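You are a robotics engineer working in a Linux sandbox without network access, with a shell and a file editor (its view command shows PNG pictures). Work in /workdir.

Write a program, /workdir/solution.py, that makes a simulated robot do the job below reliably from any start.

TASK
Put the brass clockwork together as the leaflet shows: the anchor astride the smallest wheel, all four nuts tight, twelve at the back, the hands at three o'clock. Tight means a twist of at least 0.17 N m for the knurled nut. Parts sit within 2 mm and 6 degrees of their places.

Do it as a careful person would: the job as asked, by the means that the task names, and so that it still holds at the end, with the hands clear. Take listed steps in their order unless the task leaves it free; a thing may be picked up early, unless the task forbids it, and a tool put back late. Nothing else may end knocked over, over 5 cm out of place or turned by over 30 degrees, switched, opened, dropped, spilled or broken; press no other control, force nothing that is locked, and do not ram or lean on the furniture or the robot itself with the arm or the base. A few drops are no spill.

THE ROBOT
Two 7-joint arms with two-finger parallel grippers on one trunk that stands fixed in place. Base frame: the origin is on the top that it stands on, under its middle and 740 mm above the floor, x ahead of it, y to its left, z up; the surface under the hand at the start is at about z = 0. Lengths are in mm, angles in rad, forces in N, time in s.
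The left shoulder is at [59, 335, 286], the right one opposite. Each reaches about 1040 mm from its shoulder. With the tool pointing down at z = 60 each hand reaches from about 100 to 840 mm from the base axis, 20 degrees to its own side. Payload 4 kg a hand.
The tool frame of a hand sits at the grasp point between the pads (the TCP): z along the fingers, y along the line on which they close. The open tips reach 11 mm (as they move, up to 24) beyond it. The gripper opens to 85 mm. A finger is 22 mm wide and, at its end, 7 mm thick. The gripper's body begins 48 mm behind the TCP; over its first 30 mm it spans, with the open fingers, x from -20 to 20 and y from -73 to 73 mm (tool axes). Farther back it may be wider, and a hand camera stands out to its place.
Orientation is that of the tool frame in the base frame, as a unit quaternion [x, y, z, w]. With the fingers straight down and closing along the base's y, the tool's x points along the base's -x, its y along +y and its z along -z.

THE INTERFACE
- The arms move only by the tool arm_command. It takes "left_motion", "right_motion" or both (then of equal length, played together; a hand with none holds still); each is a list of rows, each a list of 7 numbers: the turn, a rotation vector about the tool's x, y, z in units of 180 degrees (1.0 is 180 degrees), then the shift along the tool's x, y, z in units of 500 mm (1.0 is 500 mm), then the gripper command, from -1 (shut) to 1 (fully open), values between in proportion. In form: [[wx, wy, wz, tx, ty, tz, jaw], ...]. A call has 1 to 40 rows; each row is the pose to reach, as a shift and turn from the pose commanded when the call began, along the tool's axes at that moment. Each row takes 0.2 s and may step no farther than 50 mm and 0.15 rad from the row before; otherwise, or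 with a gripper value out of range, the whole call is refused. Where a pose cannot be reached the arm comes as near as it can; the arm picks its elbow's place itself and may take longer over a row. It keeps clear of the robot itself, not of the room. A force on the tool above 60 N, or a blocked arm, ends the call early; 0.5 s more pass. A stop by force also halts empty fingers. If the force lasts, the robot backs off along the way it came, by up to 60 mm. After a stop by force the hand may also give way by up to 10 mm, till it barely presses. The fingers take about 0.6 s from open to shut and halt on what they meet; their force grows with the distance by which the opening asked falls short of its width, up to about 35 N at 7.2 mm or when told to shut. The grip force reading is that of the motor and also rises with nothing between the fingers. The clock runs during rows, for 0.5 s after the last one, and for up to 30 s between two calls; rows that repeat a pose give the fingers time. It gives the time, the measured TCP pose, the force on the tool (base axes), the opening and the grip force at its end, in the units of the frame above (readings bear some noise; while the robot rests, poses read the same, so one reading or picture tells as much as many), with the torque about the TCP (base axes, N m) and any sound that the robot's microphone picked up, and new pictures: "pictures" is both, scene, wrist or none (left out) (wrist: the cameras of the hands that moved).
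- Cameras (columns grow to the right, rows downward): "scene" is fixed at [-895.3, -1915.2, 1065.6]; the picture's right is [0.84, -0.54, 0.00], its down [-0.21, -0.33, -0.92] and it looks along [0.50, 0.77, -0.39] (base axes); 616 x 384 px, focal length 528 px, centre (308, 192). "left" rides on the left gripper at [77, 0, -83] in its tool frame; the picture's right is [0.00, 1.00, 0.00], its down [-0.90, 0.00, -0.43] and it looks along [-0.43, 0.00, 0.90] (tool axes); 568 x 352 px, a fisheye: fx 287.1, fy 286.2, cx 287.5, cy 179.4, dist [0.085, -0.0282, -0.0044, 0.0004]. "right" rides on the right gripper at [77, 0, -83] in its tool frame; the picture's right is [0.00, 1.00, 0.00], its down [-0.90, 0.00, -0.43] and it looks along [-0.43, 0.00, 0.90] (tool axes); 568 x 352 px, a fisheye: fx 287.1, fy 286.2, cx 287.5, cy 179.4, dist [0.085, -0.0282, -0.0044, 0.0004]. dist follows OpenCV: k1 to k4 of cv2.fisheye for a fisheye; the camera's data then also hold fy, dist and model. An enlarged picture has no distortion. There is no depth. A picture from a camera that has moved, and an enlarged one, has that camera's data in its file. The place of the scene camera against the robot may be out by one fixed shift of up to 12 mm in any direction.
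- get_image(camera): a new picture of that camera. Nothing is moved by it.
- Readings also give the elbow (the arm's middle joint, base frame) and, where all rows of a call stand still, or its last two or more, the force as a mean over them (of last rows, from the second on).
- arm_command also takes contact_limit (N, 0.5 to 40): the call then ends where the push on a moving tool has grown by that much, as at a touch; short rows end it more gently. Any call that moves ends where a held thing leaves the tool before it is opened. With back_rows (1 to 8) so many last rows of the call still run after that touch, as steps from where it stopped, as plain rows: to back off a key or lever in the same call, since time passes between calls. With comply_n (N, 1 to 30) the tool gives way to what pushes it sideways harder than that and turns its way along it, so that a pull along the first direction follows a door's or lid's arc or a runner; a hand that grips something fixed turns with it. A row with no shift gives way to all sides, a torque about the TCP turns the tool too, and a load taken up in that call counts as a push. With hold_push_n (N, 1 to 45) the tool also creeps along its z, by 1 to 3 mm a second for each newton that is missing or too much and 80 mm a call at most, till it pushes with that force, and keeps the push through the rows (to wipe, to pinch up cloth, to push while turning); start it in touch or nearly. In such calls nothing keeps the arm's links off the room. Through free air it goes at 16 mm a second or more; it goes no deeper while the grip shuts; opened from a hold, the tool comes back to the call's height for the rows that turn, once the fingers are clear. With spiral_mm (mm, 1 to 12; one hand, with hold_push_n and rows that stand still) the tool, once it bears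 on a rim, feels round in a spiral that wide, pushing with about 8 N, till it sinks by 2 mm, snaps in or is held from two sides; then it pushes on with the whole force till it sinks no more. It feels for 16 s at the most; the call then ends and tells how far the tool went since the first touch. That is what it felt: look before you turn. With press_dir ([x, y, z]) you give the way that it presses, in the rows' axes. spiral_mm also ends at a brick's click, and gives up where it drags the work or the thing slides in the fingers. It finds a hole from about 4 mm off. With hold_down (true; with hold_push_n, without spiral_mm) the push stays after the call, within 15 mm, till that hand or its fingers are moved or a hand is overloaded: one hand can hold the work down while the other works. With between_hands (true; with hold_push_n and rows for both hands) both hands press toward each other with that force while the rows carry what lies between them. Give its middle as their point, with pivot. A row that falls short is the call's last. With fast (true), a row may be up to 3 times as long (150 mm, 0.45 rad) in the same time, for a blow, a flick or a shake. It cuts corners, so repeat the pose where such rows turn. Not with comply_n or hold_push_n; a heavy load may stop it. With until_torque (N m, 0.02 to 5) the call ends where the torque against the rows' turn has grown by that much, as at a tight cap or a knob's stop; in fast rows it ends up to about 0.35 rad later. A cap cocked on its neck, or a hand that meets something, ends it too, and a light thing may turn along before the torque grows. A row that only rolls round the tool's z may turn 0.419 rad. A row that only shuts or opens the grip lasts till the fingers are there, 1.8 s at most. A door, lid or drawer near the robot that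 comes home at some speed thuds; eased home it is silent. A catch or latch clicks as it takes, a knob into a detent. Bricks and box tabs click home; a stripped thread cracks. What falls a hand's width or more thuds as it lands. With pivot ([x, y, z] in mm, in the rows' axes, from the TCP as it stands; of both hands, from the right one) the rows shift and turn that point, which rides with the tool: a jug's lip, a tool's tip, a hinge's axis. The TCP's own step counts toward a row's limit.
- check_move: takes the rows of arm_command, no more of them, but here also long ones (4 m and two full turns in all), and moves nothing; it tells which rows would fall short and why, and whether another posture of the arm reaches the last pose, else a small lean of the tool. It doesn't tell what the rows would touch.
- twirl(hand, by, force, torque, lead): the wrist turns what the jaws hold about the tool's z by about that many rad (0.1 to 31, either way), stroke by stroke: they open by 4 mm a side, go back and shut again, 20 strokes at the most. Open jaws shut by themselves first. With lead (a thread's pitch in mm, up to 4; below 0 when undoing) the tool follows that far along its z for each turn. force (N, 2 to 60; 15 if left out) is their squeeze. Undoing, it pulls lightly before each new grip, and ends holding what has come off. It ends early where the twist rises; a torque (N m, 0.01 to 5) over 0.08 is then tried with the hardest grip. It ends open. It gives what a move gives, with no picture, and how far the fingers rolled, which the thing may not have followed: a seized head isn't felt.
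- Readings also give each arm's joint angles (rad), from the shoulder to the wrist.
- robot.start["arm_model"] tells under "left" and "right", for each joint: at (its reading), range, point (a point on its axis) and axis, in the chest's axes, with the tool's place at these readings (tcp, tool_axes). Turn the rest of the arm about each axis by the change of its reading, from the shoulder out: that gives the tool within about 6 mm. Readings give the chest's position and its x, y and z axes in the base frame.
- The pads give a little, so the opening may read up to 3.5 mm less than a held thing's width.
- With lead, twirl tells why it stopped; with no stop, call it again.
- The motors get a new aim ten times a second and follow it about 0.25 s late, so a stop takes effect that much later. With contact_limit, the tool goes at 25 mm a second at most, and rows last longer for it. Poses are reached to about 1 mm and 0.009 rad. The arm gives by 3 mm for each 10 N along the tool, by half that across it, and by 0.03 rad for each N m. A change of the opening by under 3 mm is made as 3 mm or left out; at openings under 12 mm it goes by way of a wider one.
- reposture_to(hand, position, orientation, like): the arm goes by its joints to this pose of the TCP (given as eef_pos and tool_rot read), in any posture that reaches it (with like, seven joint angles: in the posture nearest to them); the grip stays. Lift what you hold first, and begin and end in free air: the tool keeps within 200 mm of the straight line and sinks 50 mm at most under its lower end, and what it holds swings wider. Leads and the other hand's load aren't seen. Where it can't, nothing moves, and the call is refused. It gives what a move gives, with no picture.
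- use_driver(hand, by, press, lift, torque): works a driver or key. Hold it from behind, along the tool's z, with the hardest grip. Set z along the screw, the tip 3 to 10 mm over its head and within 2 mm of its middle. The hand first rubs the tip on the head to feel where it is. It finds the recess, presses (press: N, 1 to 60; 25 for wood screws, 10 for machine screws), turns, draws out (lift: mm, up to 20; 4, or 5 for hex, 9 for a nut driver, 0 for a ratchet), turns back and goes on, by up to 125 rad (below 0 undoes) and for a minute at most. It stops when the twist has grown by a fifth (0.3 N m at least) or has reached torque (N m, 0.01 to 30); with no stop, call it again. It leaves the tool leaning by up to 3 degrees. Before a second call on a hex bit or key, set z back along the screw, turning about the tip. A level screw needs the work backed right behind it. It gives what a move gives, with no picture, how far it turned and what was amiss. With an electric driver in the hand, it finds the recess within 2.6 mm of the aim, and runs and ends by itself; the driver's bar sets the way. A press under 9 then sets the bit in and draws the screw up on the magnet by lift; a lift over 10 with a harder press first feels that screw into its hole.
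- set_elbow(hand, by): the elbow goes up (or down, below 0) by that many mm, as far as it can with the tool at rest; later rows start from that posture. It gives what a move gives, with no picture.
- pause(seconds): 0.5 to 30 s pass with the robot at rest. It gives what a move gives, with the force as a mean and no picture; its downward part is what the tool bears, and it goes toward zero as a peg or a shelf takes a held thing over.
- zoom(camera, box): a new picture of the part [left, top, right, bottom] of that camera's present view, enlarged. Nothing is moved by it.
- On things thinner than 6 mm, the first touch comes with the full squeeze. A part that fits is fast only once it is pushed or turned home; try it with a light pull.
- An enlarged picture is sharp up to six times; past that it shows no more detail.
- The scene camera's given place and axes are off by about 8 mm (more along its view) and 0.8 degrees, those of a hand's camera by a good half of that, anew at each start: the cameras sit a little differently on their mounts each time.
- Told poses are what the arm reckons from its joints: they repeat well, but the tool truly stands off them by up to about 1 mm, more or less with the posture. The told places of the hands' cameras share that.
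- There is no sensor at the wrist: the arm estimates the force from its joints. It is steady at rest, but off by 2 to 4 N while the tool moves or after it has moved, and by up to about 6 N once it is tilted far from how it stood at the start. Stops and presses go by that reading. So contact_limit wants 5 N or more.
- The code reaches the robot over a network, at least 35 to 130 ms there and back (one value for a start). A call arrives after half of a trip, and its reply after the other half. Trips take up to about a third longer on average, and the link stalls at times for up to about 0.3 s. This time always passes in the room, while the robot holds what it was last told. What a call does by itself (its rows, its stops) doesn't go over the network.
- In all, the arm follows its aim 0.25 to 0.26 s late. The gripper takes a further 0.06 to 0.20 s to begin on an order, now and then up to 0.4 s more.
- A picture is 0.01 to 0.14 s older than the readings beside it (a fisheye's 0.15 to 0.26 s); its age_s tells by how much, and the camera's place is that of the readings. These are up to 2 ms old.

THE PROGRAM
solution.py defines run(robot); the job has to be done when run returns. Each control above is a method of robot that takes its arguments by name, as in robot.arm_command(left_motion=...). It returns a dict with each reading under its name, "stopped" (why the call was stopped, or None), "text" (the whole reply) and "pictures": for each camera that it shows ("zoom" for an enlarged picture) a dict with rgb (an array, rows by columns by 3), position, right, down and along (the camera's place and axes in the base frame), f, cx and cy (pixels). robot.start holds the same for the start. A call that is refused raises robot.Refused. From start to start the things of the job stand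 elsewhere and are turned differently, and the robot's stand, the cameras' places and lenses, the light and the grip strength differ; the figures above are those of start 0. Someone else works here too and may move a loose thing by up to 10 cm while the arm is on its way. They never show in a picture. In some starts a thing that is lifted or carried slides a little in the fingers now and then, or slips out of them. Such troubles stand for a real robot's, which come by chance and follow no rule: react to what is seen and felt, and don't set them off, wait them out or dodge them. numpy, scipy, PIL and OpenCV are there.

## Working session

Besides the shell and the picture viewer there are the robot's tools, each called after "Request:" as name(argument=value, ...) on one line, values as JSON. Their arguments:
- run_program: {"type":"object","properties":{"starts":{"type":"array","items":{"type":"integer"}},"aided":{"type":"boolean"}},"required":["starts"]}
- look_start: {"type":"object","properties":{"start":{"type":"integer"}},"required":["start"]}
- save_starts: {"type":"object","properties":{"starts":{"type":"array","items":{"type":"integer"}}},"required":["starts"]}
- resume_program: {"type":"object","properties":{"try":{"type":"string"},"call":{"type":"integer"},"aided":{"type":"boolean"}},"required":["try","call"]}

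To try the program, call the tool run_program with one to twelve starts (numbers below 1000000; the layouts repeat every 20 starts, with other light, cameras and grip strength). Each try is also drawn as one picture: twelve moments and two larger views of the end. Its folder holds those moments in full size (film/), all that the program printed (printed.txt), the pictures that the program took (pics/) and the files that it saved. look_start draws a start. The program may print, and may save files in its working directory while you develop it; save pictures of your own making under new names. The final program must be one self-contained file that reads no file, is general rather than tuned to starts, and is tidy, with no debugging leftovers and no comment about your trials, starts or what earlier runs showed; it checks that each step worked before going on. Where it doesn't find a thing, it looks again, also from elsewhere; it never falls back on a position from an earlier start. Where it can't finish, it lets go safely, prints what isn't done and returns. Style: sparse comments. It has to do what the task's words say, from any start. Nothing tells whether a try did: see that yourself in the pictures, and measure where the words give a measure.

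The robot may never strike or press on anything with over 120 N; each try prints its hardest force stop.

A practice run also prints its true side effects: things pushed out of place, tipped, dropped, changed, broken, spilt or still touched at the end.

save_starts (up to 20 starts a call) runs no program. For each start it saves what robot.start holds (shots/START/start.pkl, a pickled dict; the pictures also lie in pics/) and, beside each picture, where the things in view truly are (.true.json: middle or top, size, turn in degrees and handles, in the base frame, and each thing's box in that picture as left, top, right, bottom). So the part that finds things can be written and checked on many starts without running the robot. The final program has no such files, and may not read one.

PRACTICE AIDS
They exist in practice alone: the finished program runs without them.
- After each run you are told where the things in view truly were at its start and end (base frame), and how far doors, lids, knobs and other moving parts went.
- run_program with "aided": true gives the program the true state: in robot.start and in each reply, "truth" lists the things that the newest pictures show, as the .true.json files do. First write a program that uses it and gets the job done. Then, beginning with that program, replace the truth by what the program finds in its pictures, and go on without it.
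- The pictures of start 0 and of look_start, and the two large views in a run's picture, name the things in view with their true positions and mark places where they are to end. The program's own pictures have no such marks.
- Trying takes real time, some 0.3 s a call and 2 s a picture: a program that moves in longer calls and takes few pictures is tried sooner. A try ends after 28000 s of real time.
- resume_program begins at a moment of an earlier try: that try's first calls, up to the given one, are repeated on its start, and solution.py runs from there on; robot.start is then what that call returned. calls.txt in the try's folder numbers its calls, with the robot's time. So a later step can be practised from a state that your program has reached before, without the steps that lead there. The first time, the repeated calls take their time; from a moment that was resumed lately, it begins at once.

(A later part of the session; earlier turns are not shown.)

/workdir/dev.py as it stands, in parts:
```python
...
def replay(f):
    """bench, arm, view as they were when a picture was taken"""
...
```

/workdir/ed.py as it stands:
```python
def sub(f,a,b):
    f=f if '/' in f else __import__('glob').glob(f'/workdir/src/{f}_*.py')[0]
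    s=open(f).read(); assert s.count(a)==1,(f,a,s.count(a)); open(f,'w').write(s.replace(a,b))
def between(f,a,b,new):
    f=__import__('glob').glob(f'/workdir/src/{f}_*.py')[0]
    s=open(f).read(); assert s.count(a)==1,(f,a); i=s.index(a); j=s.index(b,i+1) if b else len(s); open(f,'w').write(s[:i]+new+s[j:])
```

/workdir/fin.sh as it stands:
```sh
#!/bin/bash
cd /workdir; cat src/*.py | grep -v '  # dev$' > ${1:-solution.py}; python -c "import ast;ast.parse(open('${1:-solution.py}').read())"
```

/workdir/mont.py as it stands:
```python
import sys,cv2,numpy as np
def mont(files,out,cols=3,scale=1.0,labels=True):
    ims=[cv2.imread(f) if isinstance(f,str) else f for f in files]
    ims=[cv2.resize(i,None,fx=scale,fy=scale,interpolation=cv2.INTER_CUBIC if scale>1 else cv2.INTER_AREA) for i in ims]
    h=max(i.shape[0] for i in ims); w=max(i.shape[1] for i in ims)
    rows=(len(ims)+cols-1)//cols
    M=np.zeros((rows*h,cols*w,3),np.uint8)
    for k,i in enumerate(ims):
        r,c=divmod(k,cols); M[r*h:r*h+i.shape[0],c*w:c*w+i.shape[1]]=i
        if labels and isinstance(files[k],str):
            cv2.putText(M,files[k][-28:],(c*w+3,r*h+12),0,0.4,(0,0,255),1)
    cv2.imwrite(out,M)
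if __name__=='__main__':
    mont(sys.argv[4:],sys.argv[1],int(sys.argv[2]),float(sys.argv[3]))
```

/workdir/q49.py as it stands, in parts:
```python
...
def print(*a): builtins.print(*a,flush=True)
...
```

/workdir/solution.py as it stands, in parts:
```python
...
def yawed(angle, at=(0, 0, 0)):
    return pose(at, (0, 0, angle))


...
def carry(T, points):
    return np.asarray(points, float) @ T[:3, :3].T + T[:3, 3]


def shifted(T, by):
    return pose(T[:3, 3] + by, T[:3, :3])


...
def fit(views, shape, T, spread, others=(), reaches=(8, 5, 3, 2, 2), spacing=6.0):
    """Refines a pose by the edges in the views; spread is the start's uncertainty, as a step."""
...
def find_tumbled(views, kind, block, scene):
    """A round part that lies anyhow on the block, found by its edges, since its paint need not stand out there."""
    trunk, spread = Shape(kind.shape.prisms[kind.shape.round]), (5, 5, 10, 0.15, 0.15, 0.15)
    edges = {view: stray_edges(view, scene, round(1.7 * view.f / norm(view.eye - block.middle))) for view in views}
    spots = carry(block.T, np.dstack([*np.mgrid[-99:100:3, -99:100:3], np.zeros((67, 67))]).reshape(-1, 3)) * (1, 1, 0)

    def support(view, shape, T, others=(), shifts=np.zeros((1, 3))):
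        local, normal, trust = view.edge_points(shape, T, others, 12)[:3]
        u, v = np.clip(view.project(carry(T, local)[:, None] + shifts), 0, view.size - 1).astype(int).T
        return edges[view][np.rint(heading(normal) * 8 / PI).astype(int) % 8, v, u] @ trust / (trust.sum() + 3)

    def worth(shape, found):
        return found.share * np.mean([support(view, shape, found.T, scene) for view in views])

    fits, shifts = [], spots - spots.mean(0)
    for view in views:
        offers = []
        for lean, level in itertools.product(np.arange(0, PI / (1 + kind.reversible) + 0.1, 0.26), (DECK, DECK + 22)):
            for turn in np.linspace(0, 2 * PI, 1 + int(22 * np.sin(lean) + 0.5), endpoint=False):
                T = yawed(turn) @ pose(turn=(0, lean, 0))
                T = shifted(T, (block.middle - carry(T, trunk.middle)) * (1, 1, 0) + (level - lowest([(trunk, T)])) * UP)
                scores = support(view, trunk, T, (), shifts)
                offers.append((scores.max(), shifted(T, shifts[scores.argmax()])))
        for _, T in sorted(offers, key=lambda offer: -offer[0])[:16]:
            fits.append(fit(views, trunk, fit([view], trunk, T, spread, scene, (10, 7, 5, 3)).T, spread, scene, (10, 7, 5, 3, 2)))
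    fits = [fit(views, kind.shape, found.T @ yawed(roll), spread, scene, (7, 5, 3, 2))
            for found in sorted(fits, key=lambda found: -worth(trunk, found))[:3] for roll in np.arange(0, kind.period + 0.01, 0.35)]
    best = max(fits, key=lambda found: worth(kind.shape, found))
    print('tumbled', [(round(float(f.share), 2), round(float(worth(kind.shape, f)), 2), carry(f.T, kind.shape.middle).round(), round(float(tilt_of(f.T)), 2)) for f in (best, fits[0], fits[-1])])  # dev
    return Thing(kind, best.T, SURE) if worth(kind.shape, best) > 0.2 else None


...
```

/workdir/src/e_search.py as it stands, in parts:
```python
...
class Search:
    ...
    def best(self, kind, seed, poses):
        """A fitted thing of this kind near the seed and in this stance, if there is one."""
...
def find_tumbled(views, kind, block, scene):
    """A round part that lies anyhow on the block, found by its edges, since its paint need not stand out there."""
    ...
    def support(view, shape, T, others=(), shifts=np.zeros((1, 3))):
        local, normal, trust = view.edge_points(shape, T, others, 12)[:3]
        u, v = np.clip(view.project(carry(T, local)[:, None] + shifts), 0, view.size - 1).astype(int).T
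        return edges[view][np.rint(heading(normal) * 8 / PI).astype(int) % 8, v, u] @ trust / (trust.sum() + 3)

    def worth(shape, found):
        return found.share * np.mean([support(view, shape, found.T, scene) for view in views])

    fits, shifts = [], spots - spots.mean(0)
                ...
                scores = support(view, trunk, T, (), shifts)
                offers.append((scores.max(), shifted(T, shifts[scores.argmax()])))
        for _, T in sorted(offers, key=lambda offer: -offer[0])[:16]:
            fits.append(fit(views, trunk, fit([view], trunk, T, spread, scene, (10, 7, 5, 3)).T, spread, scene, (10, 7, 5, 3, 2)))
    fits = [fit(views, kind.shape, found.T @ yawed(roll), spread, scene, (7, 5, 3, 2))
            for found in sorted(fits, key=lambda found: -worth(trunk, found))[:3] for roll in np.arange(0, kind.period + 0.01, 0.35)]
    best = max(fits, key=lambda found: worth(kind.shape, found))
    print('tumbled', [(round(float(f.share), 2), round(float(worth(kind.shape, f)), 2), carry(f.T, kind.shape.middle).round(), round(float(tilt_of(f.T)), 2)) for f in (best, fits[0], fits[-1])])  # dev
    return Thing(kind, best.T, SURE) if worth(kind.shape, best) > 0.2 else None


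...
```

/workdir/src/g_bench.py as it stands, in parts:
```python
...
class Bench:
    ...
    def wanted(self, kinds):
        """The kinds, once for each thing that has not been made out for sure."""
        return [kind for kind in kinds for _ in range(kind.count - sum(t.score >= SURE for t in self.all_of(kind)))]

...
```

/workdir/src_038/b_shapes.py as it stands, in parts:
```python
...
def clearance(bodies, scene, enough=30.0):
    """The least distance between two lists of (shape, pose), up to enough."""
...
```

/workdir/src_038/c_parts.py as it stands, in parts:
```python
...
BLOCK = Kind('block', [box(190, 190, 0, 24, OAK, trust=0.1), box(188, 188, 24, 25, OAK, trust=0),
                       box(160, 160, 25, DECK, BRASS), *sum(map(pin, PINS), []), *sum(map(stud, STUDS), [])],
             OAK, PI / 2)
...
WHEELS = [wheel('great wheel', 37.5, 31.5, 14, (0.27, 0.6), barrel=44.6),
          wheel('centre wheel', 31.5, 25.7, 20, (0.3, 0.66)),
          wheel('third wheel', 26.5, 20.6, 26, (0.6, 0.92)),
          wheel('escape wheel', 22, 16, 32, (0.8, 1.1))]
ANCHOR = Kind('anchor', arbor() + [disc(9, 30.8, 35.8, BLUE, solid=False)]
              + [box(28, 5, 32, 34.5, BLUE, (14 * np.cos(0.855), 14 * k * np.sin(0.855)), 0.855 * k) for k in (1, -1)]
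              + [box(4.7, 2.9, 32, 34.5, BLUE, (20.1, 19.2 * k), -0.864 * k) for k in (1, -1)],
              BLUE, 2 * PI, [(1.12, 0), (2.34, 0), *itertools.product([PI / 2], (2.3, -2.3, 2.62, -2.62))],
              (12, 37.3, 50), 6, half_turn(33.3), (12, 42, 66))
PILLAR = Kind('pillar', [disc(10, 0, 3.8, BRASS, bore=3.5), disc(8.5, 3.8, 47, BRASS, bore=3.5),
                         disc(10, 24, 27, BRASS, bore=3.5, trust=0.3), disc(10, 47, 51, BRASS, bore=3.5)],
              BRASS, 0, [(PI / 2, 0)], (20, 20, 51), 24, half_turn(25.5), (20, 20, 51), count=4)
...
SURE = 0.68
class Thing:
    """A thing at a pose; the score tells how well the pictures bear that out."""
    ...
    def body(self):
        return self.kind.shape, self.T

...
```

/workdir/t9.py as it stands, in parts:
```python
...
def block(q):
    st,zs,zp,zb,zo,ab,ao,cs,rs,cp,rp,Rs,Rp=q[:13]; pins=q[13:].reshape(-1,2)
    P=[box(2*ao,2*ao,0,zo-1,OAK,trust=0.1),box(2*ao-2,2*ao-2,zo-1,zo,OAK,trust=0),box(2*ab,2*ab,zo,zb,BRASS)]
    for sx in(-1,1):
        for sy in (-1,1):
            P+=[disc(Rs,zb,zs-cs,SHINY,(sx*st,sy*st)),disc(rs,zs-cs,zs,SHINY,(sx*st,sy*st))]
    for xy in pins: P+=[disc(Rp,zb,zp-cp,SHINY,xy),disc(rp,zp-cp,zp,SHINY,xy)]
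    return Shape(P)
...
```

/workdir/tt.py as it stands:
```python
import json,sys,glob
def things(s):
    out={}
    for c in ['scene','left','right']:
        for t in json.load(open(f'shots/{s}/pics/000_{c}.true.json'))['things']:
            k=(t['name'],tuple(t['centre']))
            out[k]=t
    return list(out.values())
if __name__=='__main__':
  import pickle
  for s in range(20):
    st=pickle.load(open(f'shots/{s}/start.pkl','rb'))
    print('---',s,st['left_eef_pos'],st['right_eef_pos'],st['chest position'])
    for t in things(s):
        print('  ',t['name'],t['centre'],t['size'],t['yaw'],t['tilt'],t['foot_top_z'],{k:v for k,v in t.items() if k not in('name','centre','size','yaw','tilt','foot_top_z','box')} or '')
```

View /workdir/v/a.png

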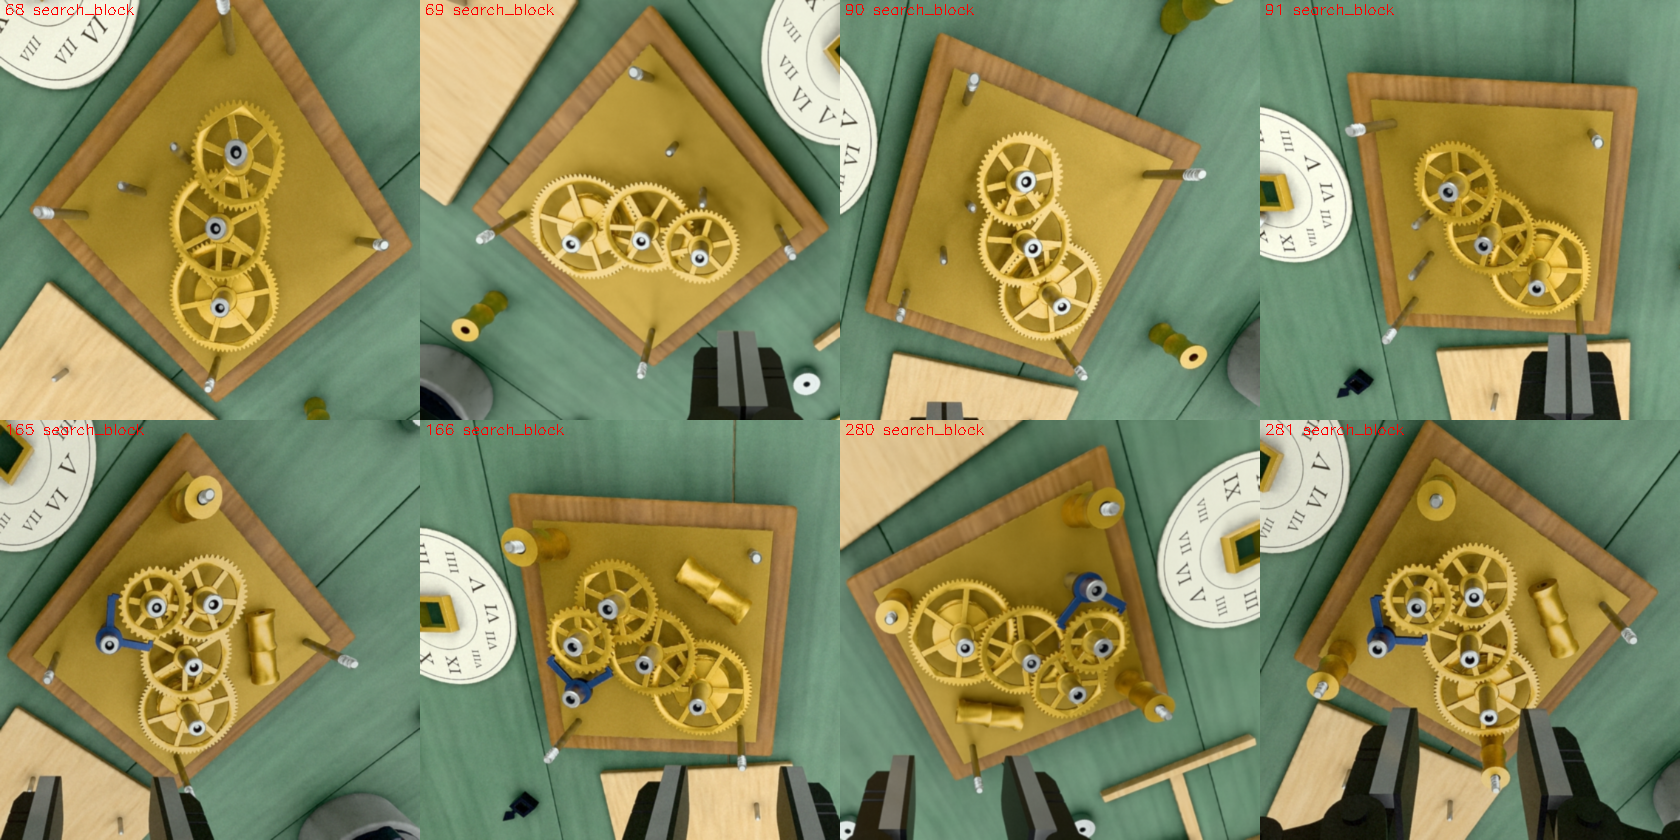

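```bash
cd /workdir && python - <<'E'
from ed import *
sub('e','''        return found.share * np.mean([support(view, shape, found.T, scene) for view in views])
''','''        free = clearance([(shape, found.T)], [body for body in scene if body[0] is not BLOCK.shape], 0) > -3
        return free * found.share * np.mean([support(view, shape, found.T, scene) for view in views])
''')
sub('e','return Thing(kind, best.T, SURE) if worth(kind.shape, best) > 0.2 else None','return Thing(kind, best.T, best.share) if worth(kind.shape, best) > 0.11 else None')
E
cat > q50.py <<'E'
from dev import *
import dev,re,builtins
from multiprocessing import Pool
cases=[]
for f in sorted(glob.glob('runs/040_start*/log.txt')):
    L=open(f).read().split('\n'); last=None
    for i,l in enumerate(L):
        m=re.search(r'(?:RELEASE|Setback: the) ((?:great|centre|third|escape) wheel|anchor|pillar)',l)
        if m: last=m.group(1)
        if 'tumbled' in l:
            ns=[int(x) for x in re.findall(r'\[v(\d+) search_block','\n'.join(L[max(0,i-6):i]))][-2:]
            cases.append((os.path.dirname(f),ns,l[l.index('tumbled')+9:][:52]))
def one(c):
    d,ns,old=c; R=[replay(f'{d}/v{n:03d}.pkl') for n in ns]; b=R[-1][0]
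    kind=b.wanted([*WHEELS,ANCHOR,PILLAR])[0]; out=[]
    dev.print=lambda *a:out.append(a)
    t=find_tumbled([r[2] for r in R],kind,b.one(BLOCK),[t.body for t in b.things if t.score>=SURE])
    builtins.print(d[-3:],ns,kind.name,old,'->',out[0][1][0],bool(t),flush=True)
with Pool(2) as p: p.map(one,[c for c in cases if not (c[0][-3:]=='201' and c[1][0]>260)],1)
E
timeout 570 python q50.py
```

```text
200 [64, 65] escape wheel (0.72, 0.32, array([348.,  50.,  47.]), 1.16), (0.7, -> (0.72, 0.32, array([348.,  50.,  47.]), 1.16) True
200 [43, 44] centre wheel (0.84, 0.48, array([362.,  62.,  52.]), 0.68), (0.68 -> (0.84, 0.48, array([362.,  62.,  52.]), 0.68) True
200 [96, 97] pillar (0.77, 0.37, array([288., -26.,  55.]), 0.0), (0.77, -> (0.77, 0.37, array([288., -26.,  55.]), 0.0) True
201 [68, 69] escape wheel (0.53, 0.17, array([281., -25.,  50.]), 1.54), (0.53 -> (0.45, 0.13, array([279., -23.,  53.]), 1.76) True
201 [45, 46] centre wheel (0.77, 0.48, array([214., -29.,  55.]), 0.0), (0.59, -> (0.77, 0.48, array([214., -29.,  55.]), 0.0) True
201 [85, 86] escape wheel (0.45, 0.12, array([279., -22.,  44.]), 1.9), (0.45, -> (0.45, 0.12, array([279., -22.,  44.]), 1.9) True
201 [90, 91] escape wheel (0.54, 0.19, array([283., -25.,  41.]), 1.87), (0.54 -> (0.54, 0.19, array([283., -25.,  41.]), 1.87) True
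201 [165, 166] pillar (0.59, 0.15, array([237., -64.,  38.]), 1.57), (0.59 -> (0.59, 0.15, array([237., -64.,  38.]), 1.57) True
201 [200, 201] pillar (0.48, 0.12, array([236., -63.,  35.]), 1.51), (0.49 -> (0.48, 0.12, array([236., -63.,  35.]), 1.51) True
201 [116, 117] escape wheel (0.44, 0.11, array([301., -51.,  66.]), 1.18), (0.42 -> (0.44, 0.11, array([301., -51.,  66.]), 1.18) True
201 [224, 225] pillar (0.5, 0.13, array([235., -63.,  36.]), 1.6), (0.49,  -> (0.5, 0.13, array([235., -63.,  36.]), 1.6) True
201 [238, 239] pillar (0.44, 0.13, array([237., -64.,  38.]), 1.57), (0.44 -> (0.44, 0.13, array([237., -64.,  38.]), 1.57) True
201 [255, 256] pillar (0.46, 0.1, array([347.,  39.,  58.]), 0.03), (0.42, -> (0.42, 0.1, array([237., -63.,  40.]), 1.46) False
203 [91, 92] pillar (0.77, 0.38, array([370., -60.,  54.]), 0.01), (0.75 -> (0.77, 0.38, array([370., -60.,  54.]), 0.01) True
203 [53, 54] third wheel (0.31, 0.05, array([289.,  32.,  56.]), 1.79), (0.31 -> (0.22, 0.04, array([412.,  58.,  69.]), 1.49) False
204 [63, 64] escape wheel (0.34, 0.04, array([269., 105.,  52.]), 1.48), (0.34 -> (0.34, 0.04, array([269., 105.,  52.]), 1.48) False
204 [34, 35] great wheel (0.74, 0.41, array([398.,  -8.,  61.]), 0.69), (0.54 -> (0.74, 0.41, array([398.,  -8.,  61.]), 0.69) True
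205 [41, 42] centre wheel (0.74, 0.48, array([274., -18.,  54.]), 0.01), (0.74 -> (0.74, 0.48, array([274., -18.,  54.]), 0.01) True
205 [62, 63] escape wheel (0.62, 0.27, array([299.,  55.,  71.]), 0.0), (0.56, -> (0.62, 0.27, array([299.,  55.,  71.]), 0.0) True
210 [91, 92] pillar (0.64, 0.2, array([247., -42.,  39.]), 1.55), (0.64, -> (0.64, 0.2, array([247., -42.,  39.]), 1.55) True
210 [63, 64] escape wheel (0.85, 0.49, array([290., -30.,  55.]), 0.0), (0.77, -> (0.85, 0.49, array([290., -30.,  55.]), 0.0) True
```

```bash
cd /workdir && python - <<'E'
from ed import *
sub('e','''        free = clearance([(shape, found.T)], [body for body in scene if body[0] is not BLOCK.shape], 0) > -3
''','''        free = all(clearance([(shape, found.T)], [body], 0) > -2.5 for body in scene if body[0] is not BLOCK.shape)
''')
E
timeout 570 python q50.py | sed -E 's/array//g' | awk -F'->' '{split($1,a,"("); print a[1], $2}'
```

```text
200 [64, 65] escape wheel   (0.72, 0.32, ([348.,  50.,  47.]), 1.16) True
200 [43, 44] centre wheel   (0.84, 0.48, ([362.,  62.,  52.]), 0.68) True
200 [96, 97] pillar   (0.77, 0.37, ([288., -26.,  55.]), 0.0) True
201 [68, 69] escape wheel   (0.43, 0.11, ([266.,   4.,  85.]), 1.77) False
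201 [45, 46] centre wheel   (0.77, 0.48, ([214., -29.,  55.]), 0.0) True
201 [85, 86] escape wheel   (0.23, 0.04, ([352.,  47.,  49.]), 1.36) False
201 [90, 91] escape wheel   (0.45, 0.13, ([309., -42.,  62.]), 1.42) True
201 [165, 166] pillar   (0.59, 0.15, ([237., -64.,  38.]), 1.57) True
201 [200, 201] pillar   (0.48, 0.12, ([236., -63.,  35.]), 1.51) True
201 [116, 117] escape wheel   (0.3, 0.11, ([216.,  77.,  59.]), 1.52) True
201 [224, 225] pillar   (0.5, 0.13, ([235., -63.,  36.]), 1.6) True
201 [238, 239] pillar   (0.44, 0.13, ([237., -64.,  38.]), 1.57) True
201 [255, 256] pillar   (0.42, 0.1, ([237., -63.,  40.]), 1.46) False
203 [91, 92] pillar   (0.77, 0.38, ([370., -60.,  54.]), 0.01) True
203 [53, 54] third wheel   (0.22, 0.04, ([412.,  58.,  69.]), 1.49) False
204 [63, 64] escape wheel   (0.34, 0.04, ([269., 105.,  52.]), 1.48) False
204 [34, 35] great wheel   (0.74, 0.41, ([398.,  -8.,  61.]), 0.69) True
205 [62, 63] escape wheel   (0.62, 0.27, ([299.,  55.,  71.]), 0.0) True
205 [41, 42] centre wheel   (0.74, 0.48, ([274., -18.,  54.]), 0.01) True
210 [91, 92] pillar   (0.64, 0.2, ([247., -42.,  39.]), 1.55) True
210 [63, 64] escape wheel   (0.85, 0.49, ([290., -30.,  55.]), 0.0) True
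```

```bash
cd /workdir && python - <<'E'
from ed import *
sub('e','worth(kind.shape, best) > 0.11','worth(kind.shape, best) > 0.14')
sub('e','''    spots = carry(block.T, np.dstack([*np.mgrid[-99:100:3, -99:100:3], np.zeros((67, 67))]).reshape(-1, 3)) * (1, 1, 0)
''','''    spots = np.dstack([*np.mgrid[-99:100:3, -99:100:3], np.zeros((67, 67))]).reshape(-1, 3) @ block.T[:3, :3].T
''')
sub('e','''    fits, shifts = [], spots - spots.mean(0)
''','''    fits = []
''')
sub('e','''                scores = support(view, trunk, T, (), shifts)
                offers.append((scores.max(), shifted(T, shifts[scores.argmax()])))
''','''                scores = support(view, trunk, T, (), spots)
                offers.append((scores.max(), shifted(T, spots[scores.argmax()])))
''')
sub('e','''            fits.append(fit(views, trunk, fit([view], trunk, T, spread, scene, (10, 7, 5, 3)).T, spread, scene, (10, 7, 5, 3, 2)))
    fits = [fit(views, kind.shape, found.T @ yawed(roll), spread, scene, (7, 5, 3, 2))
            for found in sorted(fits, key=lambda found: -worth(trunk, found))[:3] for roll in np.arange(0, kind.period + 0.01, 0.35)]
''','''            T = fit([view], trunk, T, spread, scene, (10, 7, 5, 3)).T
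            fits.append(fit(views, trunk, T, spread, scene, (10, 7, 5, 3, 2)))
    fits = [fit(views, kind.shape, found.T @ yawed(roll), spread, scene, (7, 5, 3, 2))
            for found in sorted(fits, key=lambda found: -worth(trunk, found))[:3]
            for roll in np.arange(0, kind.period + 0.01, 0.35)]
''')
E
sed -i 's/if not (c\[0\]\[-3:\]==.201. and c\[1\]\[0\]>260)/if c[1][0] in (165,34)/' q50.py; timeout 200 python q50.py | cut -c1-170
./fin.sh; python unused.py solution.py; grep -c "# dev" solution.py; wc -l solution.py; cp solution.py final_041.py; rm -rf src_041; cp -r src src_041
```

```text
201 [165, 166] pillar (0.59, 0.15, array([237., -64.,  38.]), 1.57), (0.59 -> (0.58, 0.15, array([236., -64.,  38.]), 1.57) True
204 [34, 35] great wheel (0.74, 0.41, array([398.,  -8.,  61.]), 0.69), (0.54 -> (0.74, 0.41, array([398.,  -8.,  61.]), 0.69) True
unused def run
lines 2278 longest 130 over 125: 9
0
2278 solution.py
```

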